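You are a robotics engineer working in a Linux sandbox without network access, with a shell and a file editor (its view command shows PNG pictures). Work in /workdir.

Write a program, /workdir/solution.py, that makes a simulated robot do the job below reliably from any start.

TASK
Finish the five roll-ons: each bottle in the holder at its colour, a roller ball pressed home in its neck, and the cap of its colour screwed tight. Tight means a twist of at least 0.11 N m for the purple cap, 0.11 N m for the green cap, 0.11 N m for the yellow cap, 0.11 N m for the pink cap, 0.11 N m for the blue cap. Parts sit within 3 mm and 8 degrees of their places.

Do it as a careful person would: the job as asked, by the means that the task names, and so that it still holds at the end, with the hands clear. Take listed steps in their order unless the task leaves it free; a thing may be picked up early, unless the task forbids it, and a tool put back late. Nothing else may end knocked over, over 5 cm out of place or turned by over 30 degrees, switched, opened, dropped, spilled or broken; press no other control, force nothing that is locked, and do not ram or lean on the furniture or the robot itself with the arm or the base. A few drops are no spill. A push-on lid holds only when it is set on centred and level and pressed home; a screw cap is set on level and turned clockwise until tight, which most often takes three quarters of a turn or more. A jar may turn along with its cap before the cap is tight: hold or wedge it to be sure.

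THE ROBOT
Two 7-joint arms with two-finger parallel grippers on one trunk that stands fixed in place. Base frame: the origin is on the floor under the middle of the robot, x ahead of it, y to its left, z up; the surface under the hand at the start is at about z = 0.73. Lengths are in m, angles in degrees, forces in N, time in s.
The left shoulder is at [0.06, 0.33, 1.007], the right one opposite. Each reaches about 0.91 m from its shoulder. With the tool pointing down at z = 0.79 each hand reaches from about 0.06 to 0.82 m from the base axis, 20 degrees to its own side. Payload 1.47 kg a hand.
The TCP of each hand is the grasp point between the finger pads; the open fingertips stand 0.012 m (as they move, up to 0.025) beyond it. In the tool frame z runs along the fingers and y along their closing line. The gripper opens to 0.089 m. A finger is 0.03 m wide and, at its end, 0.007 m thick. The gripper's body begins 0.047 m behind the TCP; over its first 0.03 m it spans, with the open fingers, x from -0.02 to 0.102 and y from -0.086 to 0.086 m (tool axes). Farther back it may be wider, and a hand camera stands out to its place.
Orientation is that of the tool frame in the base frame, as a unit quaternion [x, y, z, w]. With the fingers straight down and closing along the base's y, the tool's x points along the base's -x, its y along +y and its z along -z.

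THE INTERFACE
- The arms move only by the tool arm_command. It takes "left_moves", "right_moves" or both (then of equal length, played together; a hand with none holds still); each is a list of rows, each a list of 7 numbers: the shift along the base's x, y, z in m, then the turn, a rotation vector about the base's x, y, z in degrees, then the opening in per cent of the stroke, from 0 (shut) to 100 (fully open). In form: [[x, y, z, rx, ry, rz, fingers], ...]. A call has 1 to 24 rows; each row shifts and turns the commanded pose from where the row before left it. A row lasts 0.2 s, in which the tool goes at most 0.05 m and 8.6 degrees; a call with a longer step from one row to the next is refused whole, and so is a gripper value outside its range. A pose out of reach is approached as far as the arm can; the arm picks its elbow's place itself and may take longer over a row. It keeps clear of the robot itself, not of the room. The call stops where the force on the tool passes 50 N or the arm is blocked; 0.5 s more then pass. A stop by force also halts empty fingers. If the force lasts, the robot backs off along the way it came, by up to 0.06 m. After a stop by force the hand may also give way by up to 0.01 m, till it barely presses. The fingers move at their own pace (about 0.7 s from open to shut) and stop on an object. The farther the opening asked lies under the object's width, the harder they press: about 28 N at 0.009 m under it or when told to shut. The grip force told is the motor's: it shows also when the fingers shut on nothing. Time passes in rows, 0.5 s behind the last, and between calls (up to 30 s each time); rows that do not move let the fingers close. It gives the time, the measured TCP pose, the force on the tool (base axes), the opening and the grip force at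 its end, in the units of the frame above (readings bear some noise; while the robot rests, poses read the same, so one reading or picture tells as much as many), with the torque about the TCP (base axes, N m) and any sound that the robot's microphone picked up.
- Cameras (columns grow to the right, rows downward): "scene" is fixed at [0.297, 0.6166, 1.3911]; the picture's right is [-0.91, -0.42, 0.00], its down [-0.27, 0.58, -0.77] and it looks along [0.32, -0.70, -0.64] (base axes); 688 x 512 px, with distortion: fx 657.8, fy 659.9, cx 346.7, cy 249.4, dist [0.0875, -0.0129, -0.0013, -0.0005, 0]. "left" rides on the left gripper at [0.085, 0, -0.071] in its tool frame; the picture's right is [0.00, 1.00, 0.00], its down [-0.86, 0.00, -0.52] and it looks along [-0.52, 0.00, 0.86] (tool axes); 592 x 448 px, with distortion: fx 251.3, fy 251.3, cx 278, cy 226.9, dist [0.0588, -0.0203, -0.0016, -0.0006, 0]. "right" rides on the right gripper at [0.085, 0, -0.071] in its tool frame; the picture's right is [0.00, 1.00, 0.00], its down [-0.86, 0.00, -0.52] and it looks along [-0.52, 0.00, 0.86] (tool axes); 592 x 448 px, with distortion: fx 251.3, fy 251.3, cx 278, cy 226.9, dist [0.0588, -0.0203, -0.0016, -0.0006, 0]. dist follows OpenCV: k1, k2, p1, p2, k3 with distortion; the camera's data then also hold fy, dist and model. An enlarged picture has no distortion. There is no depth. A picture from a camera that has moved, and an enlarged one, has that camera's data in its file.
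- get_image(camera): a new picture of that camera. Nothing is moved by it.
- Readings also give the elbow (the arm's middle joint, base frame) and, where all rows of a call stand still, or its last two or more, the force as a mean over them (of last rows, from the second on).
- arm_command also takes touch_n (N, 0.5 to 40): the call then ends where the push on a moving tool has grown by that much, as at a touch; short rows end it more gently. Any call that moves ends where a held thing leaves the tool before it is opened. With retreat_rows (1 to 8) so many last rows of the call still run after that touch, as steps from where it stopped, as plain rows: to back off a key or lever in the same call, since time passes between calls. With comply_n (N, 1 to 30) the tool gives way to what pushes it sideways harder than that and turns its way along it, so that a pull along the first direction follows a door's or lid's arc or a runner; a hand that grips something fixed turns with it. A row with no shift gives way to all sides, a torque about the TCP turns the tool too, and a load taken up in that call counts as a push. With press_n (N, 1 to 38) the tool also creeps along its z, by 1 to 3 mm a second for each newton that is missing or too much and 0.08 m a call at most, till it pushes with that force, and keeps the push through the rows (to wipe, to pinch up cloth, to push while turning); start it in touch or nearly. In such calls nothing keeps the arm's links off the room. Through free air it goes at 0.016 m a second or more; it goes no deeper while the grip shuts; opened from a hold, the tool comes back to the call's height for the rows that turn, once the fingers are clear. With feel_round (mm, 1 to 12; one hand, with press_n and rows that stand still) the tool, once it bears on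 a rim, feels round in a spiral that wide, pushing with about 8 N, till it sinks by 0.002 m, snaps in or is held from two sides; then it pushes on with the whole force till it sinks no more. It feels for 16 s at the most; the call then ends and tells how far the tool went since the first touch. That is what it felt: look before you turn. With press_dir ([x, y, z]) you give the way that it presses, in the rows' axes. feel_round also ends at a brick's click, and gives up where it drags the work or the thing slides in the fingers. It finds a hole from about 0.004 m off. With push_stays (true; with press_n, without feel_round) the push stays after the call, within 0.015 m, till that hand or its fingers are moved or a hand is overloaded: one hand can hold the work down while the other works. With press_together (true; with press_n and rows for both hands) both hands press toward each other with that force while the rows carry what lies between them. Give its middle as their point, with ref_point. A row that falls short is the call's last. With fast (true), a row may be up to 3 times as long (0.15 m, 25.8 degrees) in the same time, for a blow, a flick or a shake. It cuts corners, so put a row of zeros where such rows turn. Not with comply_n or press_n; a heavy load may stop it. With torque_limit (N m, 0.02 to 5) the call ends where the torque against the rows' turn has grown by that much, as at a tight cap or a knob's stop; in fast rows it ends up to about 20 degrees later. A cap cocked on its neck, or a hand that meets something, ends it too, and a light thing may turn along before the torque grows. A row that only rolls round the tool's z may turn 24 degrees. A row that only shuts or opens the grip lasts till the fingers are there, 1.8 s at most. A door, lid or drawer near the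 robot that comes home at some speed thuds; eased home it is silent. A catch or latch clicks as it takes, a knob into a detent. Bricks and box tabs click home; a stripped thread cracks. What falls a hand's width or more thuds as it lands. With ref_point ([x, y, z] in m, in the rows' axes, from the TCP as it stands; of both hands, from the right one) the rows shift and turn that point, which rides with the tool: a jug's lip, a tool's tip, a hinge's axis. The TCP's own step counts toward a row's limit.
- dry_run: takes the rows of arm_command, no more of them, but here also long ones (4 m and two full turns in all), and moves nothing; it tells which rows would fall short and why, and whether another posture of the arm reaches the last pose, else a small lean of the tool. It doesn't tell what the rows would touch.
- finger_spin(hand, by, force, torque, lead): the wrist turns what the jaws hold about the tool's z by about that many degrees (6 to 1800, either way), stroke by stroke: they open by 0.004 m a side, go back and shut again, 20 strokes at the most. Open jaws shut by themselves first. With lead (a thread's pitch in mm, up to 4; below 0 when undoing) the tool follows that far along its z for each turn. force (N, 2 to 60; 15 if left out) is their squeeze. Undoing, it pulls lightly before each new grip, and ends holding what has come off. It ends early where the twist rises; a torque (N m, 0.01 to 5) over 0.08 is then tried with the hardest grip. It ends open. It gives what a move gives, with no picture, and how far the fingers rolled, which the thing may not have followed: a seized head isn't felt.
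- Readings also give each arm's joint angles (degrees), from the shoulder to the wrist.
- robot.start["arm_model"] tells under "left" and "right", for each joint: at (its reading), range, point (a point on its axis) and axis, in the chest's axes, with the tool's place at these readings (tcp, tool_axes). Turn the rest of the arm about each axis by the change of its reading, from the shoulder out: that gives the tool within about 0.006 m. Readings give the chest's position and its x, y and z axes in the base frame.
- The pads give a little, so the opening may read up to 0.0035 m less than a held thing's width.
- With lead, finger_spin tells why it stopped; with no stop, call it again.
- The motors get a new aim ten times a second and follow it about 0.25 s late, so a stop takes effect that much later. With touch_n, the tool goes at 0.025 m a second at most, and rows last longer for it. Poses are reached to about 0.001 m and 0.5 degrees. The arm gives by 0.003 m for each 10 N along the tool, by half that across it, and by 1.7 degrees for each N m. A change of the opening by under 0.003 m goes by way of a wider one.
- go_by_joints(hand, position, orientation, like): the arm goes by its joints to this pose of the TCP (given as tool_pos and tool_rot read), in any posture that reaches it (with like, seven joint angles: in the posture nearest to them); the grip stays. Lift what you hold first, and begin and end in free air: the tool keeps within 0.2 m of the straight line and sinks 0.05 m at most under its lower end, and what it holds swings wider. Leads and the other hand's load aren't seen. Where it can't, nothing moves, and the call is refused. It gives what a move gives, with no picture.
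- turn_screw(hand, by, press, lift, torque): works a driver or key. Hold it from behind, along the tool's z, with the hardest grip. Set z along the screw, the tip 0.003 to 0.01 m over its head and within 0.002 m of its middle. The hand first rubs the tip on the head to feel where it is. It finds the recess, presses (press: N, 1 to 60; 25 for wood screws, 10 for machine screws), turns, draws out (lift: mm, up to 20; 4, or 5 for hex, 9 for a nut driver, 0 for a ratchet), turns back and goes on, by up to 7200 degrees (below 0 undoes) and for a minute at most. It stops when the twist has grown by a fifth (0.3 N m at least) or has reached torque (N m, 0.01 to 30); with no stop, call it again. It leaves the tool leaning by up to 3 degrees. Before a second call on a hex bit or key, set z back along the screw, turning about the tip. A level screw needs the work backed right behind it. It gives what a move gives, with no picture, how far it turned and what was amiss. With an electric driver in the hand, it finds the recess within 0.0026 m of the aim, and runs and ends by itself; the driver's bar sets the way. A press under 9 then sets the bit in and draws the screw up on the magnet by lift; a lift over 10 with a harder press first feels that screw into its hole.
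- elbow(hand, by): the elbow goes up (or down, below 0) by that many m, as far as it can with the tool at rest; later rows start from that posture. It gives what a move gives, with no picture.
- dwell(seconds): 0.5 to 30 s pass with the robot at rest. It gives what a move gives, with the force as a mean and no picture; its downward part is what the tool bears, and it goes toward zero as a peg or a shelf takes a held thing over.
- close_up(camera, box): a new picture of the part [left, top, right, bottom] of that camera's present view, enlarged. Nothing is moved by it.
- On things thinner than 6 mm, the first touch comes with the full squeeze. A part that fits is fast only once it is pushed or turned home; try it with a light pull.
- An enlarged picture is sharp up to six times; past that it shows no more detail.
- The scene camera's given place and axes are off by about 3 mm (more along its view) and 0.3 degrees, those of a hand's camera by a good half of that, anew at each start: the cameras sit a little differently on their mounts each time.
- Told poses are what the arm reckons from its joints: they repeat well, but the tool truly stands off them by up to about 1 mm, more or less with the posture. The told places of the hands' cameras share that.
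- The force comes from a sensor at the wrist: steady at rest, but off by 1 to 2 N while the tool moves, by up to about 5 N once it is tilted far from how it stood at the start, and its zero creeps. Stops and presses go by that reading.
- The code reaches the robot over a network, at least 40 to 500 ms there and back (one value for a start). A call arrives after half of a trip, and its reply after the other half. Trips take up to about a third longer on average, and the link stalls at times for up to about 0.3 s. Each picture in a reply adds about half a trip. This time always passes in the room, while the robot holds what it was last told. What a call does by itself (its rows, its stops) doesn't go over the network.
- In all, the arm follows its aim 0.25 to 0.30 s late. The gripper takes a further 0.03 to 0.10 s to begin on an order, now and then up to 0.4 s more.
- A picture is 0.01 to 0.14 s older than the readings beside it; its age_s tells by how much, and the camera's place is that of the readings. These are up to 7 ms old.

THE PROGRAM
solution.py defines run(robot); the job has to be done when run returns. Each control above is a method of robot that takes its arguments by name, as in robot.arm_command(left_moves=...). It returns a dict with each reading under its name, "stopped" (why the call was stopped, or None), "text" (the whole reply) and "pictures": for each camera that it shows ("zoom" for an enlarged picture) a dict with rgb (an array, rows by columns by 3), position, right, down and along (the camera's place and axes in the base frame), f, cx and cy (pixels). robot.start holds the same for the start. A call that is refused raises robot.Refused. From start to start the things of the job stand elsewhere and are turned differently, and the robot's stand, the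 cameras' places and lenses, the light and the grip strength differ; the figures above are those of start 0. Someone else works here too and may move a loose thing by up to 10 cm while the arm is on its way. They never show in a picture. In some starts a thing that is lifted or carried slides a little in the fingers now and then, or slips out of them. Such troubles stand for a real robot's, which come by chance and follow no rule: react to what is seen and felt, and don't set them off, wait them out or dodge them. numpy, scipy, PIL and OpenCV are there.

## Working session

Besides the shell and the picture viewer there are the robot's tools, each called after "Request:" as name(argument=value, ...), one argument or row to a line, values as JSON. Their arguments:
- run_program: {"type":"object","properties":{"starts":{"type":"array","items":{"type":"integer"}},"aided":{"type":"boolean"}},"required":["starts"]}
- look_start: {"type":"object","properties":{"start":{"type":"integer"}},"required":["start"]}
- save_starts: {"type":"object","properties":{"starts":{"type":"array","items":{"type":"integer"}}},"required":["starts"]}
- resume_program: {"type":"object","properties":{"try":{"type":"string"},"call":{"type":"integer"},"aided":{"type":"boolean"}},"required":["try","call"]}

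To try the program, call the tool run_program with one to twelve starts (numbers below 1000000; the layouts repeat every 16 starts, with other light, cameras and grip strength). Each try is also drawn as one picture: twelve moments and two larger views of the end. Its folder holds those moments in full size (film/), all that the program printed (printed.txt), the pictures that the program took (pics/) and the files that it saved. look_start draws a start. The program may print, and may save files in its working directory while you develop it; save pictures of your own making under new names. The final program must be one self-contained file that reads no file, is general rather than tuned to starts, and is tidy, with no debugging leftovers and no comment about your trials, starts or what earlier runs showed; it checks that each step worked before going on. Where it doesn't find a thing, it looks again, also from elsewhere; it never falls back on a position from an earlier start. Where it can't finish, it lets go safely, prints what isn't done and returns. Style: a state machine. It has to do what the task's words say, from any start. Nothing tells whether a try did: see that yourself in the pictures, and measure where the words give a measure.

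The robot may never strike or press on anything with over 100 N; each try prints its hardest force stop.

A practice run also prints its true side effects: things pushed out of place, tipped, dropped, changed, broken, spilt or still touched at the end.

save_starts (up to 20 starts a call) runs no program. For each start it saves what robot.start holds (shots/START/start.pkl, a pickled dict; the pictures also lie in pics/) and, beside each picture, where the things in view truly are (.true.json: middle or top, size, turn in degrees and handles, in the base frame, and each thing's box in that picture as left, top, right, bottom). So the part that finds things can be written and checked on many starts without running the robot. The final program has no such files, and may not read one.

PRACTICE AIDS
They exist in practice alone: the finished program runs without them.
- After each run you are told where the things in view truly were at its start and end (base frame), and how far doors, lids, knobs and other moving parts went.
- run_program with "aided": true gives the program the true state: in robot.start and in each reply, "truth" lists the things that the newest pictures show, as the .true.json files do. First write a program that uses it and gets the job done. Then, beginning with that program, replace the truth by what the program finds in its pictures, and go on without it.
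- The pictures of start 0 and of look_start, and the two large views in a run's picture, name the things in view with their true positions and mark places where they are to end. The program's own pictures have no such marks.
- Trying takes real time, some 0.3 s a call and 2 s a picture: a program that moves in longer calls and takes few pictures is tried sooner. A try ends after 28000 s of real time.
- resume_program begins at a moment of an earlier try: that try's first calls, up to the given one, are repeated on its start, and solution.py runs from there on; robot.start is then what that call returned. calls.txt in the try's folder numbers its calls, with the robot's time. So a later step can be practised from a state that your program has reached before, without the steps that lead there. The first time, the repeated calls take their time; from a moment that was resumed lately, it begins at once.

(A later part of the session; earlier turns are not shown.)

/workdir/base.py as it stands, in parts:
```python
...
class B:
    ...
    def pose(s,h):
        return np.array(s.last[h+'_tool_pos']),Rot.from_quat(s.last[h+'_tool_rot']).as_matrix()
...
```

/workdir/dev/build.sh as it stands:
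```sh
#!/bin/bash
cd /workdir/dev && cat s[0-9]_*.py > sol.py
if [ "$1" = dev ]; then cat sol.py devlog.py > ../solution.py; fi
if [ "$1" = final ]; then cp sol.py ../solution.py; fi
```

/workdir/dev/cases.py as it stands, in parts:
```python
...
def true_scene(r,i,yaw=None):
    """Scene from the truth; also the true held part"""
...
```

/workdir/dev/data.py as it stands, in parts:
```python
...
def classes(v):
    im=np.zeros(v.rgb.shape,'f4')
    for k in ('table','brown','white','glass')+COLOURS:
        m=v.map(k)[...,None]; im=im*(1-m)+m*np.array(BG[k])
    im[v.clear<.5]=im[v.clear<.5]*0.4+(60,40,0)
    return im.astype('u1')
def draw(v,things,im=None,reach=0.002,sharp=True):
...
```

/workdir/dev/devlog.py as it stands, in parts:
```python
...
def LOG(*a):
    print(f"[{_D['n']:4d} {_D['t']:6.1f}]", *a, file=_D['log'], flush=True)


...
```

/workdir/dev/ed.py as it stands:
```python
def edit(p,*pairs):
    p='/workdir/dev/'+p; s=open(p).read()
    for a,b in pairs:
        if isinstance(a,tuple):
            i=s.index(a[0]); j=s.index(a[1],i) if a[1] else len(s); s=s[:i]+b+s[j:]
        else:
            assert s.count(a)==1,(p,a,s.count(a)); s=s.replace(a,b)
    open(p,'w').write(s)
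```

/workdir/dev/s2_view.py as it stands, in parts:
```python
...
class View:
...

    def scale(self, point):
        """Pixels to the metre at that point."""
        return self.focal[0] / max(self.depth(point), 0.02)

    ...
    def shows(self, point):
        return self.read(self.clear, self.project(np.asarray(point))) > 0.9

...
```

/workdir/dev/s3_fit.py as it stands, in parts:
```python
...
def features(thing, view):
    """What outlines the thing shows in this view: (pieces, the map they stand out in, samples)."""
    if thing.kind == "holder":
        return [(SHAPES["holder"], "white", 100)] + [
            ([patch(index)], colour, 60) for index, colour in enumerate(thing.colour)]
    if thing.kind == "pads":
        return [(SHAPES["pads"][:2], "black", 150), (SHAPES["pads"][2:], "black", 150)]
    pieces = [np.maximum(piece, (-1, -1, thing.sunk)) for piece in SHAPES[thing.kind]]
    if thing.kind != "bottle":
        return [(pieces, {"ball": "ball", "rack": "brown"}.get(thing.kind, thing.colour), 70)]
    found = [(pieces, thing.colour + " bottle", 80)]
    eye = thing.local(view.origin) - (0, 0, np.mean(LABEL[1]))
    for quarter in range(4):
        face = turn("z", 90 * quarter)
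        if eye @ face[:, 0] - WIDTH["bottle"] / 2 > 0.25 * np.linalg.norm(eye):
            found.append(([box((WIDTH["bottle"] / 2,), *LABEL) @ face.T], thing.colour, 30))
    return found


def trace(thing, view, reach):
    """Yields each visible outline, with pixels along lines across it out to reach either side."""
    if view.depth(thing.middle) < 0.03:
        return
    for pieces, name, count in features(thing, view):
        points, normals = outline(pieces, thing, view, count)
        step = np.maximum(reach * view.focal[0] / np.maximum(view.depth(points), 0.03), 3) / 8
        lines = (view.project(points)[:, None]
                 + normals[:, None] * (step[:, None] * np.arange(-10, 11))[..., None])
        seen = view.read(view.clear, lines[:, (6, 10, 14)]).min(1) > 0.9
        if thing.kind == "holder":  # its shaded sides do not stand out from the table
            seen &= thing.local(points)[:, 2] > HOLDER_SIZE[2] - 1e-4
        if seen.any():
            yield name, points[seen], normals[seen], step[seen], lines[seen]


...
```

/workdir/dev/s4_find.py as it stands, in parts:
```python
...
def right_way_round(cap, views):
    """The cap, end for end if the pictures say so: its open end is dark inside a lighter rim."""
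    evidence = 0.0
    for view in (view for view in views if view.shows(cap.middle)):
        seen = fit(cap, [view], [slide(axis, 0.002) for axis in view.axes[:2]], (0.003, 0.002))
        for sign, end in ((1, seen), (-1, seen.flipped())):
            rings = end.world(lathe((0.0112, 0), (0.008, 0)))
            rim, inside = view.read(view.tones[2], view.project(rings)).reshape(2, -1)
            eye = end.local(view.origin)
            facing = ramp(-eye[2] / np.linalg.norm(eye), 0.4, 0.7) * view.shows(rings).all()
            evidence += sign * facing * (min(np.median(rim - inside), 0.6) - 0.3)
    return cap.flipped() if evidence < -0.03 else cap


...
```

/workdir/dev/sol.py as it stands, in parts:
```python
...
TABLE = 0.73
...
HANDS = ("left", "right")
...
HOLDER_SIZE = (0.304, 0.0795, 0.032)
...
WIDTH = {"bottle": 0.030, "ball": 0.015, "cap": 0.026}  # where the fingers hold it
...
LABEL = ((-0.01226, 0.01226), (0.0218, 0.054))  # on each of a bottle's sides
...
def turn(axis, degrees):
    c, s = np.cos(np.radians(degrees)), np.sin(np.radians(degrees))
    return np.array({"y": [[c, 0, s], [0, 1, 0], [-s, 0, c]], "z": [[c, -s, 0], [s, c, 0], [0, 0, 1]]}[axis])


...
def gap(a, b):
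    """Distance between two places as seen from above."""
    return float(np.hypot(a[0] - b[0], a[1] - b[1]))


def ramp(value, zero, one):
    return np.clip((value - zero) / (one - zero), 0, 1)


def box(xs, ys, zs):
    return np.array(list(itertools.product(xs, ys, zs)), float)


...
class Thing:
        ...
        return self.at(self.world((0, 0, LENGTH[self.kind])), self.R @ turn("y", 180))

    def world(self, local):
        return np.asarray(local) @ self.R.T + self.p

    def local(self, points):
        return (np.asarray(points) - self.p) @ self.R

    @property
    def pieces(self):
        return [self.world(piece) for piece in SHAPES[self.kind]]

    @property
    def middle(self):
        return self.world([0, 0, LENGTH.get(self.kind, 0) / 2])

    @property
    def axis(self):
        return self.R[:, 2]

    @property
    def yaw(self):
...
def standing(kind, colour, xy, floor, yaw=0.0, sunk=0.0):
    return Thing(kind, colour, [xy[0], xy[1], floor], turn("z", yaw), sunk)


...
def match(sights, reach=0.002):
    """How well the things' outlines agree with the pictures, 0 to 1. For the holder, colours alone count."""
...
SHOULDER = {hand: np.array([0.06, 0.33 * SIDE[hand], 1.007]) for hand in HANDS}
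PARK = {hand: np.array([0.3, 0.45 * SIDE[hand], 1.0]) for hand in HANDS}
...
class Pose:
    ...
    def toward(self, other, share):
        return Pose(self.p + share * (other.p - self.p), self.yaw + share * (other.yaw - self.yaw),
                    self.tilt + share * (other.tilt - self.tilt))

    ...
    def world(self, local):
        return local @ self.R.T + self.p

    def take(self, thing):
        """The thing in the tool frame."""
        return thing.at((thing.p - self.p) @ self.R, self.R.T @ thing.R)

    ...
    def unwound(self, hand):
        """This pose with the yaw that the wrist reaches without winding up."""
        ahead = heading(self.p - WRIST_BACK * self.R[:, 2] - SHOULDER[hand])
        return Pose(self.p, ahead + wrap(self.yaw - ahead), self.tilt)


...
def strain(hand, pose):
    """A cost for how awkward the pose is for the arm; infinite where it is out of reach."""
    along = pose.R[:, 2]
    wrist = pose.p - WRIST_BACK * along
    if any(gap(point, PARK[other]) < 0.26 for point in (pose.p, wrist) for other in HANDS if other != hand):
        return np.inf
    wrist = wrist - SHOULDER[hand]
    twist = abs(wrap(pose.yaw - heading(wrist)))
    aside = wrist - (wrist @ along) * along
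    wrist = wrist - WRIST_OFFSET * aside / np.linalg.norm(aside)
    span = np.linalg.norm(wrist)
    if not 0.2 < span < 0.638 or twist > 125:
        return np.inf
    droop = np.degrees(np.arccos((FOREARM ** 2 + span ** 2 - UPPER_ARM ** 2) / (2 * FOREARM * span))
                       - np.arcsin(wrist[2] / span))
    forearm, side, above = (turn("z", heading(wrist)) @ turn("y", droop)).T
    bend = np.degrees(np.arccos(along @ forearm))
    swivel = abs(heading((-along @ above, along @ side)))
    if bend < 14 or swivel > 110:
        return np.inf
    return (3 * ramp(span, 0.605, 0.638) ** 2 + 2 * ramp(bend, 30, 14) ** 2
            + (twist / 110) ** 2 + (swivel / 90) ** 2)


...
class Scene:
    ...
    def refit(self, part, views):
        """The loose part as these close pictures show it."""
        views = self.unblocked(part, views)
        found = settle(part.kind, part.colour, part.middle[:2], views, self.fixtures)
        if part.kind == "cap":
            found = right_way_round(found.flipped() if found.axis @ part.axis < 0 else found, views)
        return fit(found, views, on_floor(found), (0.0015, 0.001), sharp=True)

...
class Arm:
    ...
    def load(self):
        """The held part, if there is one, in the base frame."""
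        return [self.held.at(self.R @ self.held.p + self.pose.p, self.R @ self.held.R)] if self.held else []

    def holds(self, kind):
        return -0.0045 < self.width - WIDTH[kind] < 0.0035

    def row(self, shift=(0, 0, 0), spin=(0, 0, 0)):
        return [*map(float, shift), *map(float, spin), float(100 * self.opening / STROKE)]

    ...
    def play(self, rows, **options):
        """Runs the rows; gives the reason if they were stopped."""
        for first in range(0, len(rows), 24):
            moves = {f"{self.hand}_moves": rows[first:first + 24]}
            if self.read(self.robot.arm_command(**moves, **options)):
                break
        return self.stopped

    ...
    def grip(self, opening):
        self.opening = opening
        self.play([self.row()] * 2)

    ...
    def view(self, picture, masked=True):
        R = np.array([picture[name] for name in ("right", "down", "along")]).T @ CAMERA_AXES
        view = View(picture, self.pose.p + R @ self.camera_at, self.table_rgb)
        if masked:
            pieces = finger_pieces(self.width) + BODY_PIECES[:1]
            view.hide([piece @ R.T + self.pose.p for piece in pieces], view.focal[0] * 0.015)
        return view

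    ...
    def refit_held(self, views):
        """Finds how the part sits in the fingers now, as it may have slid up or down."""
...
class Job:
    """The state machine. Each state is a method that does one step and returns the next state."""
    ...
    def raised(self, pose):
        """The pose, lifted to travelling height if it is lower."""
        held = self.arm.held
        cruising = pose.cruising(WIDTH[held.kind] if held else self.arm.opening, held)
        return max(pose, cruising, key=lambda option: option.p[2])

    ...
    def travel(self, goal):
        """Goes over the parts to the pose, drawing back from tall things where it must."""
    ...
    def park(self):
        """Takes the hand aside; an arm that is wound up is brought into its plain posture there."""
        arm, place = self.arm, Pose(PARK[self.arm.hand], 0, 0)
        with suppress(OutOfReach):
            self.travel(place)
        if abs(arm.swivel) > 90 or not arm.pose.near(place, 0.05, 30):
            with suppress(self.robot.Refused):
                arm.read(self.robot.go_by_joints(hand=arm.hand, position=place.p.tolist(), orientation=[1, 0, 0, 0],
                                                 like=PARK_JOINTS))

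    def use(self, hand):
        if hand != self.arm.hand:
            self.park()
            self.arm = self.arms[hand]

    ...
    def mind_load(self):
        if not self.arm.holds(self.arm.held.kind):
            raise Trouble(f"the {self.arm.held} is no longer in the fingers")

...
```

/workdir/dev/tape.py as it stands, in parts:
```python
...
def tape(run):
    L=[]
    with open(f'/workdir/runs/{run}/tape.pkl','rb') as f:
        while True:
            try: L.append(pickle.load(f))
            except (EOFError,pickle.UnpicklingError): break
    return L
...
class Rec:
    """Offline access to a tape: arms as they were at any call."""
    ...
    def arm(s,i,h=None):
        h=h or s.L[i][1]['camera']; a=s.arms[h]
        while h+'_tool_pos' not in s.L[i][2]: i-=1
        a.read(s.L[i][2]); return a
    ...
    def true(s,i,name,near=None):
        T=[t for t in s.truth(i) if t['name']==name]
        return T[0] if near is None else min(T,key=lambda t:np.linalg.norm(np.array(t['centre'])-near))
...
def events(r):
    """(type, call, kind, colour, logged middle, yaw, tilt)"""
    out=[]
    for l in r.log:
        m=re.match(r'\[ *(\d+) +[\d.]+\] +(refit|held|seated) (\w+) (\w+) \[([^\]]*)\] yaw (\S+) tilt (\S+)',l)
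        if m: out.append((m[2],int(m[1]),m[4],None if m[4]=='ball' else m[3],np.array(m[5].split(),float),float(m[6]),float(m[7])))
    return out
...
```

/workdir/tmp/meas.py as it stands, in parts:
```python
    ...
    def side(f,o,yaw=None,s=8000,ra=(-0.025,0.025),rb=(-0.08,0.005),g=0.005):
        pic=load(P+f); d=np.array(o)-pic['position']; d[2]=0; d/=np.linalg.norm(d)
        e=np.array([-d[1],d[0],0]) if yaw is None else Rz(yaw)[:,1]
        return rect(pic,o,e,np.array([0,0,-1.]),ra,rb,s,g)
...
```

View /workdir/tmp/a.png

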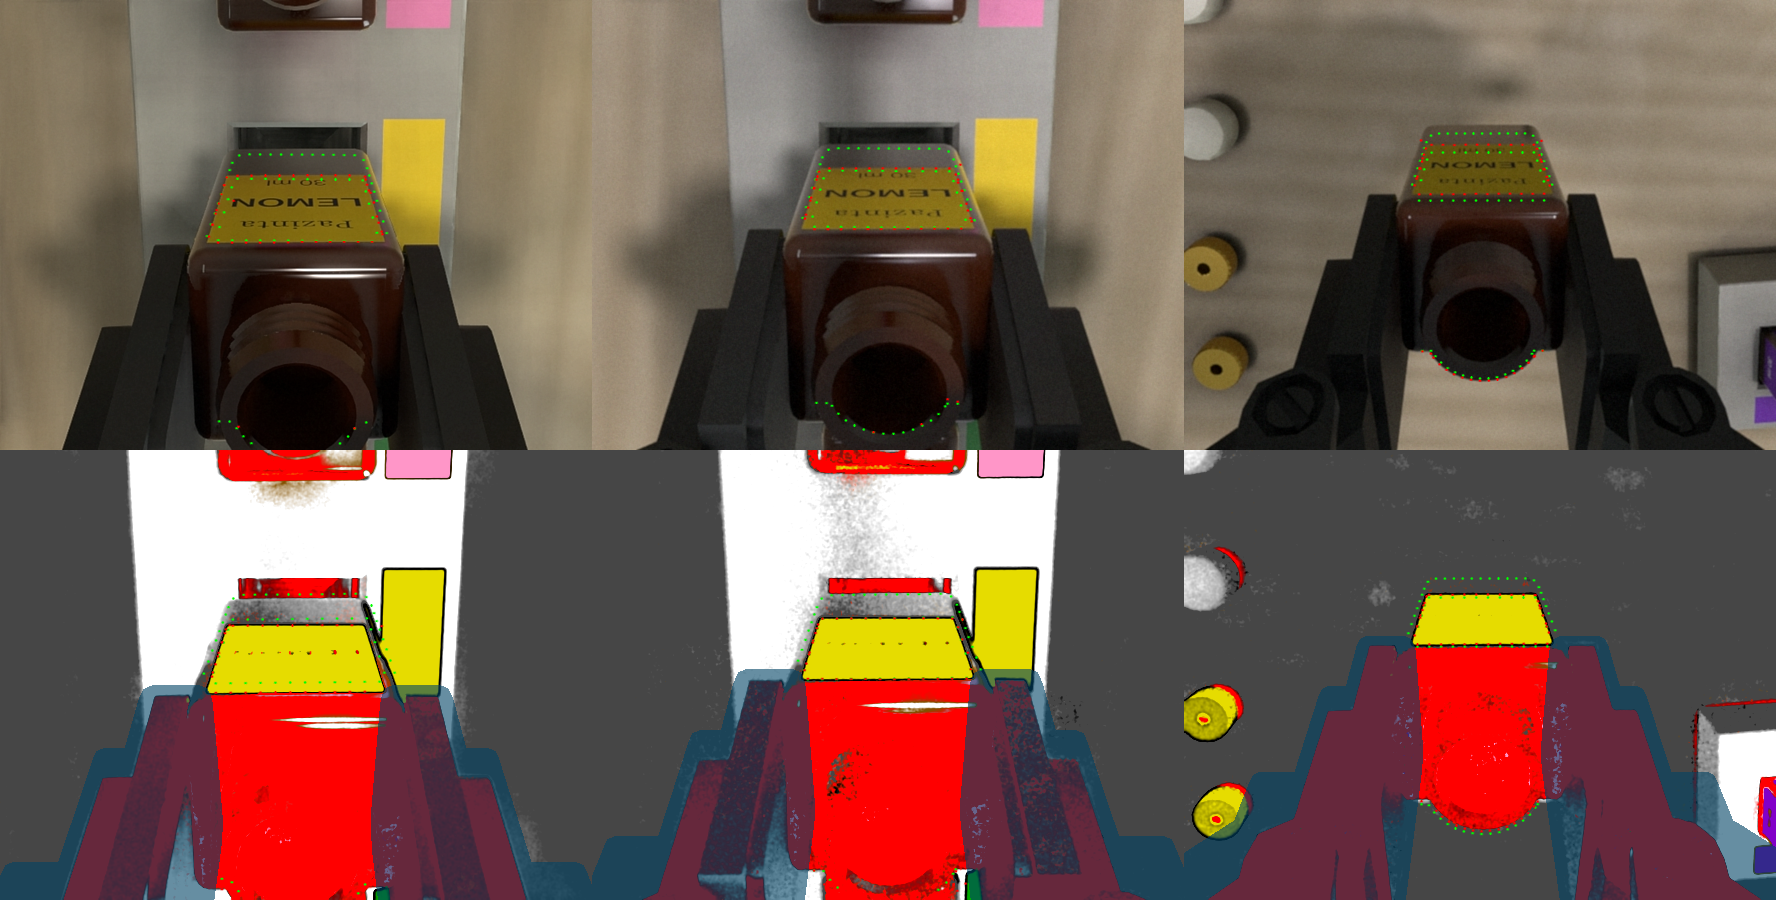

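```bash
cd /workdir && cat > tmp/g2.py <<'E'
import sys,time; sys.path.insert(0,'/workdir/dev'); sys.path.insert(0,'/workdir/tmp')
from cases import *
ims=[]
for run,i in (('016_start17',134),('016_start23',134),('016_start31',0)):
    r=Rec(run); e=[e for e in events(r) if (e[1]==i or not i and e[3]=='green') and e[0]=='refit'][0]; i=e[1]; t=r.true(i,e[3]+' bottle')
    V=[r.view(i-1),r.view(i)]
    f=standing('bottle',e[3],e[4],e[4][2]-.036,e[5]); tr=standing('bottle',e[3],t['centre'],t['centre'][2]-.036,t['yaw'])
    ims.append(np.vstack([draw(V[1],[f]),draw(V[1],[tr],classes(V[1]))]))
    print(match([(f,V)]),match([(tr,V)]))
cv2.imwrite('tmp/a.png',np.hstack(ims))
E
python3 tmp/g2.py;  grep -h "refit .* bottle" runs/01[146]_*/dev.txt | python3 -c "
import sys,re,numpy as np
E=[]
for l in sys.stdin:
    m=re.search(r'refit (\w+) bottle.*score (\S+) \| err \[([^\]]*)\]',l)
    e=np.array(m[3].split(),float); E.append(np.hypot(*e[:2]))
    if E[-1]>1.7: print(l.strip()[:190])
print(len(E),np.percentile(E,(50,90,95)))
"
```

```text
0.6312631 0.47290578
0.557387 0.46602517
0.5985025 0.526683
[ 142  221.0]     refit yellow bottle [0.7979 0.2983 0.766 ] yaw 50 tilt 0.0 score 0.68 | err [ 0.9 -1.7  0. ] true yaw 50 tilt 0
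[  83  131.6]     refit blue bottle [0.6957 0.1946 0.766 ] yaw 84 tilt 0.0 score 0.73 | err [1.7 0.6 0. ] true yaw -95 tilt 0
[ 194  329.6]     refit green bottle [0.6549 0.2551 0.7447] yaw -33 tilt 90.0 score 0.44 | err [12.9 -7.9 -0.3] true yaw 57 tilt 90
[ 213  369.9]     refit green bottle [0.3609 0.2045 0.766 ] yaw 30 tilt 0.0 score 0.51 | err [  8.9 -18.5  21. ] true yaw 30 tilt 90
[ 219  381.0]     refit green bottle [0.3595 0.2101 0.7447] yaw -59 tilt 90.0 score 0.47 | err [  7.5 -12.9  -0.3] true yaw 30 tilt 90
[ 225  392.2]     refit green bottle [0.3593 0.2099 0.7447] yaw -60 tilt 90.0 score 0.45 | err [  7.3 -13.1  -0.3] true yaw 30 tilt 90
[ 244  427.8]     refit green bottle [ 0.3556 -0.32    0.766 ] yaw 0 tilt 0.0 score 0.64 | err [-5.4  0.   0. ] true yaw -90 tilt 180
[ 153  245.8]     refit green bottle [0.7598 0.1508 0.766 ] yaw 69 tilt 0.0 score 0.74 | err [-0.2  1.8  0. ] true yaw -21 tilt 0
[ 180  284.4]     refit purple bottle [0.5288 0.1589 0.7447] yaw -128 tilt 90.0 score 0.82 | err [-0.2  1.9 -0.3] true yaw -151 tilt 90
[ 134  255.9]     refit yellow bottle [0.7944 0.303  0.766 ] yaw 50 tilt 0.0 score 0.63 | err [-2.6  3.   0. ] true yaw 50 tilt 0
[ 134  204.1]     refit yellow bottle [0.7805 0.2679 0.766 ] yaw 34 tilt 0.0 score 0.56 | err [-2.5 -2.1  0. ] true yaw -56 tilt 0
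134 [0.67082039 1.47743141 2.3930379 ]
```

View /workdir/tmp/a.png

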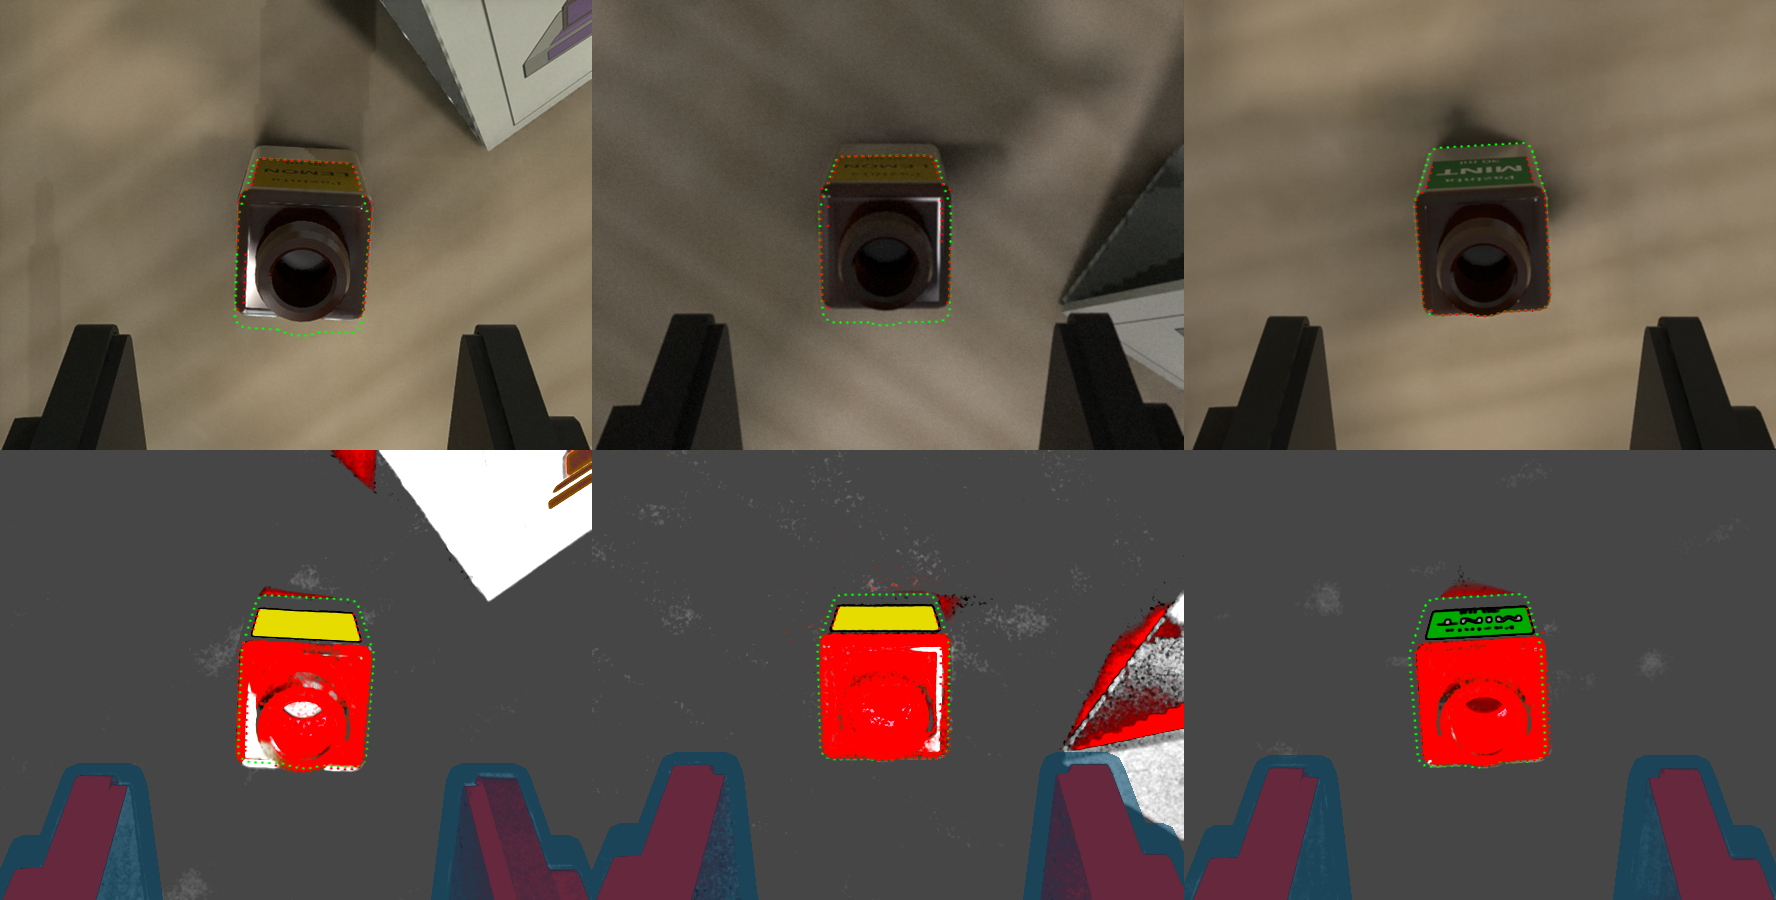

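```bash
cd /workdir && cat > tmp/g3.py <<'E'
# close looks of bottles, held bottles: errors
import sys,time; sys.path.insert(0,'/workdir/dev'); sys.path.insert(0,'/workdir/tmp')
from cases import *
import os
RUNS=[f'011_start{s}' for s in range(8)]+[f'014_start{s}' for s in range(8,16)]+[f'016_start{s}' for s in (16,17,23,24,26,27,30,31)]
E=[];H=[];bad=[]
for run in RUNS[int(sys.argv[1])::2]:
    r=Rec(run)
    for e in events(r):
        if e[2]!='bottle' or e[0]=='seated': continue
        i=e[1]; t=r.true(i,e[3]+' bottle')
        if gap(t['centre'],e[4])>.025: continue
        sc,_=true_scene(r,i); V=[r.view(i-1),r.view(i)]
        if e[0]=='refit':
            sc.loose=[p for p in sc.loose if str(p)!=e[3]+' bottle']
            p=sc.refit(standing('bottle',e[3],e[4],TABLE,e[5]),V); err=(p.middle-t['centre'])*1e3
            if abs(np.degrees(np.arccos(p.axis[2].clip(-1,1)))-t['tilt'])>10 or np.hypot(*err[:2])>1.7: bad.append((run,i,err.round(1),round(float(p.score),2),p.axis[2].round(),t['tilt']))
            else: E.append([np.hypot(*err[:2]),p.score])
        elif t['tilt']<4:
            a=r.arm(i); p=standing('bottle',e[3],t['centre'],t['centre'][2]-.036+.003,e[5]); a.held=a.pose.take(p); a.held.p[1]-=a.held.middle[1]; a.refit_held(V)
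            err=(a.load[0].middle-t['centre'])*1e3; H.append([np.hypot(*err[:2]),abs(err[2]),a.held.score]); a.held=None
            if abs(err).max()>2: bad.append(('held',run,i,err.round(1)))
print(len(E),np.percentile(E,(0,5,50,90,100),axis=0).T); print(len(H),np.percentile(H,(0,5,50,90,100),axis=0).T)
for b in bad: print(*b)
E
cat > tmp/two.sh <<'E'
#!/bin/bash
python3 $1 0 > tmp/o1.txt 2>&1 & python3 $1 1 > tmp/o2.txt 2>&1; wait; cat tmp/o1.txt tmp/o2.txt
E
chmod +x tmp/two.sh; tmp/two.sh tmp/g3.py; cd dev; python3 - <<'E'
from ed import edit
edit('s3_fit.py',('> 0.25 * np.linalg.norm(eye):','> 0.12 * np.linalg.norm(eye):'),
('''        if thing.kind == "holder":  # its shaded sides do not stand out from the table
            seen &= thing.local(points)[:, 2] > HOLDER_SIZE[2] - 1e-4
''','''        if thing.kind == "holder":  # its shaded sides do not stand out from the table
            seen &= thing.local(points)[:, 2] > HOLDER_SIZE[2] - 1e-4
        if thing.kind == "bottle" and view.facing(thing.middle, thing.axis) > 0.8:  # its foot mirrors the table
            seen &= thing.local(points)[:, 2] > LABEL[1][0] - 1e-4
'''),
('''    eye = thing.local(view.origin) - (0, 0, np.mean(LABEL[1]))
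    for quarter in range(4):
        face = turn("z", 90 * quarter)
        if eye @ face[:, 0] - WIDTH["bottle"] / 2 > 0.12 * np.linalg.norm(eye):
            found.append(([box((WIDTH["bottle"] / 2,), *LABEL) @ face.T], thing.colour, 30))
''','''    for side in (turn("z", yaw) for yaw in range(0, 360, 90)):
        label = box((WIDTH["bottle"] / 2,), *LABEL) @ side.T
        if view.facing(thing.world(label.mean(0)), thing.R @ side[:, 0]) > 0.12:
            found.append(([label], thing.colour, 30))
'''))
edit('s2_view.py',('''    def scale(self, point):''','''    def facing(self, point, direction):
        """The cosine between this direction and the way from the point to the camera."""
        return direction @ (self.origin - point) / np.linalg.norm(self.origin - point)

    def scale(self, point):'''))
edit('s4_find.py',('''            eye = end.local(view.origin)
            facing = ramp(-eye[2] / np.linalg.norm(eye), 0.4, 0.7) * view.shows(rings).all()
            evidence += sign * facing * (''','''            weight = ramp(view.facing(end.p, -end.axis), 0.4, 0.7) * view.shows(rings).all()
            evidence += sign * weight * ('''))
E
./build.sh; cd ..; echo; tmp/two.sh tmp/g3.py
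```

```text
70 [[0.0814 0.1115 0.569  1.0883 1.6686]
 [0.4798 0.645  0.7572 0.8052 0.8588]]
126 [[ 0.0232  0.0833  0.3168  0.7146  1.0568]
 [ 0.011   0.0589  0.5018  1.3266 13.2392]
 [ 0.      0.3893  0.727   0.8672  0.9766]]
held 011_start4 72 [-0.1 -0.2  2.2]
held 014_start10 146 [-0.2  0.3 13.2]
held 016_start16 52 [ 0.  -0.8 -2.5]
held 016_start16 138 [0.7 0.1 3. ]
016_start16 153 [-0.2  1.8  0. ] 0.74 1.0 0
016_start16 180 [-0.2  1.9 -0.3] 0.82 0.0 90
016_start23 134 [-2.5 -2.1  0. ] 0.56 1.0 0
held 016_start26 142 [-0.  -0.2  3. ]
held 016_start26 146 [-0.2 -0.5 12.8]
58 [[0.1006 0.1891 0.6981 1.3634 1.6292]
 [0.5274 0.6106 0.7505 0.8149 0.8707]]
123 [[0.0107 0.0784 0.4197 0.9012 1.2538]
 [0.0536 0.0822 0.5524 1.5334 5.4382]
 [0.     0.3719 0.7187 0.8453 0.9387]]
011_start1 142 [ 0.9 -1.7  0. ] 0.68 1.0 0
held 011_start1 150 [0.  0.1 5.4]
held 011_start1 154 [0.2 0.3 3.9]
011_start5 83 [1.7 0.6 0. ] 0.73 1.0 0
held 014_start15 120 [0.6 0.  3. ]
held 014_start15 145 [0. 0. 3.]
016_start17 134 [-2.6  2.9  0. ] 0.63 1.0 0
held 016_start17 142 [0.9 0.1 2.6]
held 016_start17 146 [ 0.6 -0.   3. ]
held 016_start31 122 [-0.3 -0.1 -2.5]
held 016_start31 147 [-0.9 -0.2 -2.9]

71 [[0.0806 0.1188 0.5595 1.0838 1.6686]
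 [0.6124 0.6702 0.8897 0.9524 0.9846]]
126 [[0.0232 0.0878 0.3186 0.7143 1.0568]
 [0.011  0.0589 0.4808 1.2283 2.5737]
 [0.4588 0.5689 0.7494 0.9251 0.9812]]
held 011_start4 72 [-0.1 -0.2  2.2]
held 014_start10 146 [ 0.2  0.3 -2. ]
held 016_start16 52 [ 0.  -0.8 -2.5]
held 016_start16 138 [0.7 0.2 2.6]
016_start16 153 [-0.2  1.8  0. ] 0.88 1.0 0
016_start16 180 [-0.2  1.9 -0.3] 0.82 0.0 90
59 [[0.0998 0.1864 0.7108 1.3571 1.6268]
 [0.7178 0.7632 0.906  0.9525 0.976 ]]
123 [[0.0107 0.0799 0.4197 0.8956 1.2538]
 [0.0536 0.0822 0.5318 1.4118 3.4371]
 [0.4699 0.5799 0.763  0.8662 0.9512]]
011_start1 142 [ 0.9 -1.7  0. ] 0.88 1.0 0
held 011_start1 154 [0.2 0.1 3.1]
011_start5 83 [1.7 0.6 0. ] 0.88 1.0 0
held 016_start17 142 [0.9 0.1 2.5]
held 016_start17 146 [0.6 0.1 3.4]
held 016_start31 122 [-0.3 -0.1 -2.5]
held 016_start31 147 [-0.9 -0.2 -2.9]
```

```bash
cd /workdir && python3 - <<'E'
import sys; sys.path.insert(0,'dev')
from tape import *
import glob
for run in sorted(glob.glob('runs/016_*')):
    L=tape(run[5:]); out=[]
    for h in HANDS:
        J=[(i,o[h+'_joint angles']) for i,(n,k,o) in enumerate(L) if h+'_joint angles' in o]
        w=[i for i,j in J if abs(j[2])>90]
        if w: out.append((h,w[0],w[-1],len(w)))
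    print(run,out,'elbow calls',sum(n=='elbow' for n,k,o in L))
E
python3 dev/tape.py 016_start16 396 424 | cut -c1-260
```

```text
runs/016_start16 [('right', 334, 452, 93)] elbow calls 52
runs/016_start17 [] elbow calls 6
runs/016_start23 [] elbow calls 6
runs/016_start24 [] elbow calls 4
runs/016_start26 [] elbow calls 4
runs/016_start27 [] elbow calls 4
runs/016_start30 [] elbow calls 4
runs/016_start31 [('right', 0, 3, 4)] elbow calls 4
396 arm_command r 9 [ 0.176  0.147  0.     0.     0.    -0.061] 0 {} [0.6388, -0.109, 0.8896] [166.0, -43.8, -130.0, 82.5, -34.4, 69.7, 25.1] 0.0253  ["right joints allow a turn about the tool's z of: [150.0, -210.0]"]
397 elbow r 1 [0 0 0 0 0 0] 0 {'by': 0.1} [0.6386, -0.1093, 0.8898] [173.8, -38.5, -142.8, 83.4, -24.2, 66.2, 19.8] 0.0253  
398 dwell r 1 [0 0 0 0 0 0] 0 {'seconds': 0.5} [0.6387, -0.1092, 0.89] [173.7, -38.6, -142.7, 83.4, -24.3, 66.2, 19.8] 0.0253  
399 get_image r 1 [0 0 0 0 0 0] 0 {}     
400 close_up r 1 [0 0 0 0 0 0] 0 {'box': [186, 185, 372, 326]}     
401 arm_command r 3 [-0.001 -0.001  0.    -0.114 -0.015  0.   ] 0 {} [0.6378, -0.1096, 0.8899] [173.6, -38.4, -142.6, 83.7, -24.2, 66.1, 19.8] 0.0253  ["right joints allow a turn about the tool's z of: [150.0, -210.0]"]
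402 arm_command r 7 [ 0.    -0.    -0.031 -0.114 -0.015  0.   ] 0 {'touch_n': 5} [0.6381, -0.1098, 0.8585] [166.2, -45.4, -131.6, 84.9, -35.6, 65.9, 25.9] 0.0253  ["right joints allow a turn about the tool's z of: [150.0, -210.0]"]
403 arm_command r 23 [-0.    -0.    -0.032  0.015 -0.114  0.   ] 0 {'touch_n': 5} [0.638, -0.1098, 0.8463] [166.2, -46.5, -131.9, 85.5, -36.6, 64.7, 26.4] 0.0253 stopped in row 13 (right hand): the force on the tool changed by as mu ["right joints allow a turn
404 arm_command r 2 [0. 0. 0. 0. 0. 0.] 41 {} [0.638, -0.1097, 0.8463] [166.5, -46.3, -132.0, 85.6, -36.9, 64.7, 26.8] 0.0365  ["right joints allow a turn about the tool's z of: [150.0, -210.0]"]
405 arm_command r 4 [0.    0.    0.03  0.344 0.092 0.   ] 41 {} [0.6384, -0.11, 0.8761] [165.6, -44.6, -130.0, 83.8, -35.4, 68.1, 25.7] 0.0365  ["right joints allow a turn about the tool's z of: [150.0, -210.0]"]
406 elbow r 1 [0 0 0 0 0 0] 0 {'by': 0.1} [0.6381, -0.1098, 0.876] [173.8, -39.1, -143.4, 84.8, -24.6, 64.2, 20.0] 0.0365  
407 arm_command r 3 [ 0.     0.001  0.    -0.113 -0.02   4.939] 45 {} [0.6383, -0.1091, 0.8762] [171.3, -40.7, -139.3, 84.3, -27.9, 65.4, 17.0] 0.0403  ["right joints allow a turn about the tool's z of: [160.0, -210.0]"]
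408 elbow r 1 [0 0 0 0 0 0] 0 {'by': 0.1} [0.6384, -0.109, 0.8764] [174.7, -38.9, -144.5, 84.6, -23.9, 64.2, 14.9] 0.0403  
409 dwell r 1 [0 0 0 0 0 0] 0 {'seconds': 0.5} [0.6384, -0.109, 0.8764] [174.7, -38.9, -144.4, 84.6, -23.9, 64.2, 14.9] 0.0403  
410 get_image r 1 [0 0 0 0 0 0] 0 {}     
411 close_up r 1 [0 0 0 0 0 0] 0 {'box': [197, 176, 359, 298]}     
412 arm_command r 3 [ 0.001 -0.001 -0.     0.     0.    -0.   ] 45 {} [0.6391, -0.11, 0.8754] [174.6, -39.0, -144.4, 84.6, -24.0, 64.1, 14.8] 0.0403  ["right joints allow a turn about the tool's z of: [160.0, -210.0]"]
413 arm_command r 6 [ 0.     0.    -0.027  0.     0.    -0.   ] 45 {'touch_n': 5} [0.6389, -0.1089, 0.8494] [167.6, -45.4, -133.8, 85.3, -34.7, 64.4, 20.7] 0.0403  ["right joints allow a turn about the tool's z of: [160.0, -210.0]"]
414 finger_spin r 1 [0 0 0 0 0 0] 0 {'by': 1080, 'force': 15, 'torque': 0.2, 'lead': 2.5} [0.6397, -0.1098, 0.8465] [155.2, -65.7, -104.1, 82.2, -63.3, 80.7, -11.1] 0.0387 the twist at the wrist rose to the torque asked for ['fingers rolled: 713.0', 'strokes: 
415 arm_command r 4 [ 0.     0.     0.03  -0.142 -0.281  0.   ] 45 {} [0.6392, -0.1096, 0.8764] [155.2, -63.6, -102.4, 80.7, -61.5, 83.3, -11.9] 0.04  ["right joints allow a turn about the tool's z of: [200.0, -160.0]"]
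416 elbow r 1 [0 0 0 0 0 0] 0 {'by': 0.1} [0.6397, -0.1099, 0.8761] [173.4, -40.0, -142.5, 83.8, -25.4, 65.2, -28.1] 0.04  
417 arm_command r 5 [ -0.001   0.001  -0.     -0.102  -0.318 -23.342] 45 {} [0.6383, -0.1095, 0.8758] [168.9, -42.3, -135.3, 84.1, -31.3, 66.5, -1.4] 0.04  ["right joints allow a turn about the tool's z of: [180.0, -190.0]"]
418 elbow r 1 [0 0 0 0 0 0] 0 {'by': 0.1} [0.6383, -0.1092, 0.8765] [172.4, -40.1, -140.8, 84.4, -26.9, 65.1, -3.8] 0.04  
419 dwell r 1 [0 0 0 0 0 0] 0 {'seconds': 0.5} [0.6382, -0.1091, 0.8764] [172.3, -40.1, -140.8, 84.4, -26.9, 65.1, -3.7] 0.04  
420 get_image r 1 [0 0 0 0 0 0] 0 {}     
421 close_up r 1 [0 0 0 0 0 0] 0 {'box': [197, 176, 359, 298]}     
422 elbow r 1 [0 0 0 0 0 0] 0 {'by': 0.1} [0.6382, -0.1091, 0.8764] [172.3, -40.1, -140.8, 84.4, -26.9, 65.1, -3.7] 0.04  
423 arm_command r 6 [  0.008  -0.108  -0.001   0.208   0.06  -25.133] 46 {} [0.6464, -0.217, 0.8758] [155.3, -38.1, -133.9, 91.3, -29.9, 63.4, 14.1] 0.0413  ["right joints allow a turn about the tool's z of: [170.0, -200.0]"]
424 elbow r 1 [0 0 0 0 0 0] 0 {'by': 0.1} [0.6463, -0.2165, 0.8757] [169.2, -32.0, -152.9, 92.3, -16.2, 59.6, 6.0] 0.0413  
```

```bash
cd /workdir && python3 - <<'E'
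import sys; sys.path.insert(0,'dev')
from tape import *
L=tape('016_start16')
for i in list(range(300,340)):
    n,k,o=L[i]
    if 'right_joint angles' in o and (k.get('hand')=='right' or 'right_moves' in k): print(i,n,o['right_tool_pos'],o['right_joint angles'],o['right_elbow'])
L=tape('016_start31')
for i in range(6):
    n,k,o=L[i]; print(i,n,o.get('right_tool_pos'),o.get('right_joint angles'),o.get('right_elbow'))
print([ (j['at'],j['range']) for j in L[0][2]['arm_model']['right']['joints']] if 'joints' in L[0][2]['arm_model']['right'] else L[0][2]['arm_model']['right'])
E
grep -E "^\[ 3[0-3]" runs/016_start16/dev.txt | grep PLAN | cut -c1-200
```

```text
300 arm_command [0.7837, -0.0311, 0.7642] [30.3, 61.7, -10.6, 69.5, 8.8, 18.9, 4.9] [0.309, -0.196, 1.1]
301 arm_command [0.7839, -0.0306, 0.8867] [32.2, 49.8, -13.5, 70.1, 9.3, 30.4, 4.1] [0.2842, -0.2039, 1.1571]
302 arm_command [0.6079, 0.1108, 0.8859] [24.5, 34.4, 15.0, 95.9, 12.1, 22.7, -35.1] [0.243, -0.2319, 1.2198]
306 arm_command [0.6068, 0.1101, 0.886] [25.0, 34.1, 14.5, 96.1, 11.6, 22.6, -34.6] [0.2419, -0.231, 1.2209]
307 arm_command [0.6074, 0.1099, 0.8521] [24.7, 37.5, 15.0, 96.8, 11.7, 18.7, -35.8] [0.2531, -0.226, 1.2081]
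308 arm_command [0.6103, 0.1121, 0.8391] [23.9, 39.4, 16.1, 97.1, 11.8, 15.4, -36.9] [0.2599, -0.2251, 1.201]
309 arm_command [0.6108, 0.1125, 0.8384] [23.9, 39.6, 16.1, 96.9, 11.7, 15.4, -36.9] [0.2599, -0.2251, 1.201]
310 arm_command [0.6111, 0.1122, 0.8803] [23.3, 35.4, 16.4, 96.3, 11.8, 20.2, -35.7] [0.2479, -0.2329, 1.217]
311 arm_command [0.2987, -0.4506, 0.9998] [-7.5, -44.1, -14.7, 146.9, -10.5, 76.6, -15.8] [-0.1081, -0.3209, 1.2528]
334 arm_command [0.369, 0.1998, 0.8762] [175.1, -48.4, -119.6, 110.2, 33.7, 31.8, -107.9] [0.299, -0.304, 1.1819]
335 elbow [0.3692, 0.1996, 0.8761] [175.1, -48.3, -119.6, 110.3, 33.7, 31.8, -107.9] [0.299, -0.3048, 1.1819]
339 arm_command [0.3719, 0.1974, 0.8772] [174.7, -48.6, -119.6, 109.9, 33.6, 32.7, -107.8] [0.3001, -0.306, 1.1811]
0 start [0.5302, -0.2575, 1.0025] [-75.9, 22.1, 95.0, 110.2, -23.0, 73.1, -153.5] [0.1372, -0.4201, 1.28]
1 elbow [0.5302, -0.2578, 1.0024] [-79.1, 10.1, 92.4, 110.9, -10.8, 69.8, -162.9] [0.1211, -0.368, 1.296]
2 arm_command [0.2992, -0.4492, 1.0002] [-152.5, 57.2, 142.7, 144.9, -30.7, 86.8, 7.0] [-0.1243, -0.461, 1.201]
3 elbow [0.2992, -0.4491, 1.0002] [-171.5, 48.2, 154.1, 146.3, -19.4, 79.7, -5.9] [-0.1212, -0.3801, 1.238]
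4 go_by_joints [0.2996, -0.4496, 0.9999] [-9.8, -43.6, -13.0, 146.9, -9.0, 76.3, -17.3] [-0.1051, -0.3139, 1.2542]
5 arm_command [0.2999, -0.4497, 1.0] [-9.8, -43.5, -12.9, 146.8, -9.0, 76.3, -17.2] [-0.1039, -0.314, 1.2549]
{'at': [-75.9, 22.06, 94.99, 110.24, -23.04, 73.09, -153.49], 'range': [[-175.0, 175.0], [-116.0, 118.0], [-175.0, 175.0], [-3.0, 181.0], [-175.0, 175.0], [-95.0, 178.0], [-175.0, 175.0]], 'point': [[0.06, -0.33, 0.0], [0.06, -0.33, 0.0], [0.0868, -0.4367, 0.2716], [0.1365, -0.4199, 0.2733], [0.4619, -0.2915, 0.2422], [0.4619, -0.2915, 0.2422], [0.53, -0.2575, 0.1453]], 'axis': [[0.0, 0.0, 1.0], [0.9699, 0.2436, 0.0], [0.0915, -0.3642, 0.9268], [-0.3094, 0.8743, 0.3741], [0.8565, 0.4271, -0.2899], [-0.4464, 0.8948, -0.0005], [0.0011, 0.0, -1.0]], 'slides': [False, False, False, False, False, False, False], 'tcp': [0.5301, -0.2575, -0.0045], 'tool_axes': [[-1.0, -0.0001, -0.0011], [-0.0001, 1.0, 0.0], [0.0011, 0.0, -1.0]]}
[ 315  499.4] PLAN roller ball left cost 22.5 grip [0.733  0.1412 0.7591] -84/12 open 0.03 -> None [0.3643 0.2065 0.7591] -60/12
[ 332  533.0] PLAN roller ball right cost 16.3 grip [0.3686 0.1986 0.7571] 120/59 open 0.03 -> None [ 0.378  -0.1256  0.7586] 30/-38
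```

```bash
cd /workdir && python3 dev/tape.py 016_start17 311 316 | cut -c1-700; grep -E "PLAN roller" runs/016_start17/dev.txt | cut -c1-200; grep -E "END" runs/016_*/dev.txt
```

```text
311 arm_command l 9 [ 0.     0.     0.122 -0.124  0.033 -0.   ] 28 {} [0.3463, 0.1772, 0.8772] [10.0, -22.0, 18.4, 153.6, 9.1, 47.8, 5.8] 0.0257  ["left joints allow a turn about the tool's z of: [240.0, -210.0]"]
312 arm_command l 11 [-0.046  0.273  0.123  0.     0.116 15.06 ] 28 {} [0.3, 0.4497, 0.9999] [-11.4, -43.6, -11.5, 147.1, -8.3, 75.8, -17.8] 0.0257  ["left joints allow a turn about the tool's z of: [240.0, -290.0]"]
313 arm_command r 21 [  0.045   0.629  -0.123  -8.069 -58.4   -15.282] 34 {} [0.3389, 0.1301, 0.8861] [54.3, 24.8, 26.9, 112.1, -70.1, 75.0, 133.1] 0.0295  ['right hand out of reach, approached as far as the arm can: row 18 (row 18: the arm would meet the other arm; short by 0.016 m and 1.0 degrees)', "right joints allow a turn about the tool's z of: [40.0, -310.0]"]
314 arm_command r 4 [ 0.004  0.048 -0.009 -1.14  -4.534 -1.164] 34 {} [0.339, 0.1297, 0.8862] [54.2, 24.8, 26.9, 112.1, -70.1, 74.9, 133.0] 0.0295  ['right hand out of reach, approached as far as the arm can: row 1 (row 1: the arm would meet the other arm; short by 0.024 m and 2.0 degrees)', "right joints allow a turn about the tool's z of: [40.0, -310.0]"]
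315 arm_command r 4 [ 0.004  0.048 -0.009 -1.14  -4.534 -1.164] 34 {} [0.339, 0.1297, 0.8861] [54.2, 24.8, 26.9, 112.1, -70.1, 74.9, 133.0] 0.0295  ['right hand out of reach, approached as far as the arm can: row 1 (row 1: the arm would meet the other arm; short by 0.025 m and 2.0 degrees)', "right joints allow a turn about the tool's z of: [40.0, -310.0]"]
316 arm_command r 15 [ 0.091 -0.4    0.114  5.533 43.858 14.226] 34 {} [0.4297, -0.2693, 0.9999] [38.7, -30.4, -24.4, 139.8, -17.6, 59.5, 24.3] 0.0295  ["right joints allow a turn about the tool's z of: [220.0, -240.0]"]
[ 209  406.0] PLAN roller ball right cost 0.4 grip [ 0.6231 -0.0154  0.7669] 0/0 open 0.03 -> blue [ 0.5437 -0.054   0.8413] 30/0
[ 230  447.0] PLAN roller ball right cost 0.8 grip [ 0.729  -0.0494  0.7668] 15/16 open 0.03 -> purple [0.548  0.1732 0.8413] 45/16
[ 252  495.9] PLAN roller ball left cost 0.8 grip [0.7319 0.1186 0.7668] 345/16 open 0.03 -> yellow [0.5432 0.067  0.8421] 330/16
[ 273  535.9] PLAN roller ball left cost 1.2 grip [0.7138 0.0041 0.7668] 0/16 open 0.03 -> pink [0.5411 0.0089 0.842 ] 330/16
[ 294  575.5] PLAN roller ball left cost 21.5 grip [0.7278 0.1913 0.7571] 283/0 open 0.03 -> None [0.3466 0.1776 0.7571] 345/0
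[ 311  617.1] PLAN roller ball right cost 16.3 grip [0.3429 0.1778 0.7571] 345/59 open 0.03 -> None [ 0.3747 -0.0213  0.7586] 45/-38
[ 336  665.9] PLAN roller ball left cost 20.8 grip [0.3468 0.1772 0.7571] 348/0 open 0.03 -> None [ 0.3669 -0.024   0.7571] 240/0
[ 353  709.6] PLAN roller ball left cost 16.4 grip [ 0.3694 -0.0199  0.7571] 240/59 open 0.03 -> None [0.3747 0.0193 0.7586] 315/-38
[ 370  749.9] PLAN roller ball left cost 0.0 grip [0.3597 0.0341 0.7669] 315/0 open 0.03 -> green [0.5512 0.1212 0.8419] 330/0
runs/016_start16/dev.txt:[ 607 1200.6] END cpu 72
runs/016_start17/dev.txt:[ 563 1372.6] END cpu 70
runs/016_start23/dev.txt:[ 518 1066.6] END cpu 70
runs/016_start24/dev.txt:[ 431  930.8] END cpu 55
runs/016_start26/dev.txt:[ 464 1027.2] END cpu 55
runs/016_start27/dev.txt:[ 467  992.6] END cpu 56
runs/016_start30/dev.txt:[ 435 1014.6] END cpu 55
runs/016_start31/dev.txt:[ 437  933.9] END cpu 55
```

```bash
cd /workdir/dev && python3 - <<'E'
from ed import edit
edit('s5_plan.py',('''    if any(gap(point, PARK[other]) < 0.26 for point in (pose.p, wrist) for other in HANDS if other != hand):
''','''    other = HANDS[1 - HANDS.index(hand)]
    if any(gap(point, place) < 0.26 for point in (pose.p, wrist) for place in (PARK[other], SHOULDER[other])):
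'''))
edit('s7_arm.py',('''    def holds(self, kind):''','''    @property
    def wound_up(self):
        """Whether the shoulder has swung over into its mirrored posture, near its joints' limits."""
        return abs(self.swivel) > 90

    def holds(self, kind):'''))
edit('s8_job.py',('if abs(arm.swivel) > 90 or not','if arm.wound_up or not'),
('''        if hand != self.arm.hand:
            self.park()
''','''        if hand != self.arm.hand or self.arm.wound_up:
            self.park()
'''))
E
cat > t_chaos.py <<'E'


_RNG = {}
_carry = Job.carry
def _chaos(self):
    rng = _RNG.setdefault('r', np.random.default_rng(int(abs(self.robot.start['left_tool_pos'][0]) * 1e4 + abs(self.robot.start['right_tool_pos'][1]) * 1e7)))
    arm = self.arm
    if rng.random() < CHAOS and _RNG.get('n', 0) < 5:
        _RNG['n'] = _RNG.get('n', 0) + 1
        goal = self.raised(self.plan.release.unwound(arm.hand)); share = rng.choice([0.0, rng.random(), rng.random(), 0.85, 1.0])
        self.travel(arm.pose.toward(goal, share))
        LOG('CHAOS drop', arm.held, round(share, 2), arm.pose.p)
        arm.opening = WIDTH[arm.held.kind] + 0.008
        d = (goal.p - arm.pose.p); d = d / max(np.linalg.norm(d), 0.03) * 0.012
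        arm.play([arm.row(d)] * 2); arm.grip(0)
        self.mind_load()
    return _carry(self)
_chaos.__name__ = 'carry'
Job.carry = _chaos
CHAOS = 0.25
E
./build.sh && cat sol.py devlog.py t_chaos.py > ../solution.py; cd ..
```

```text
(no output)
```

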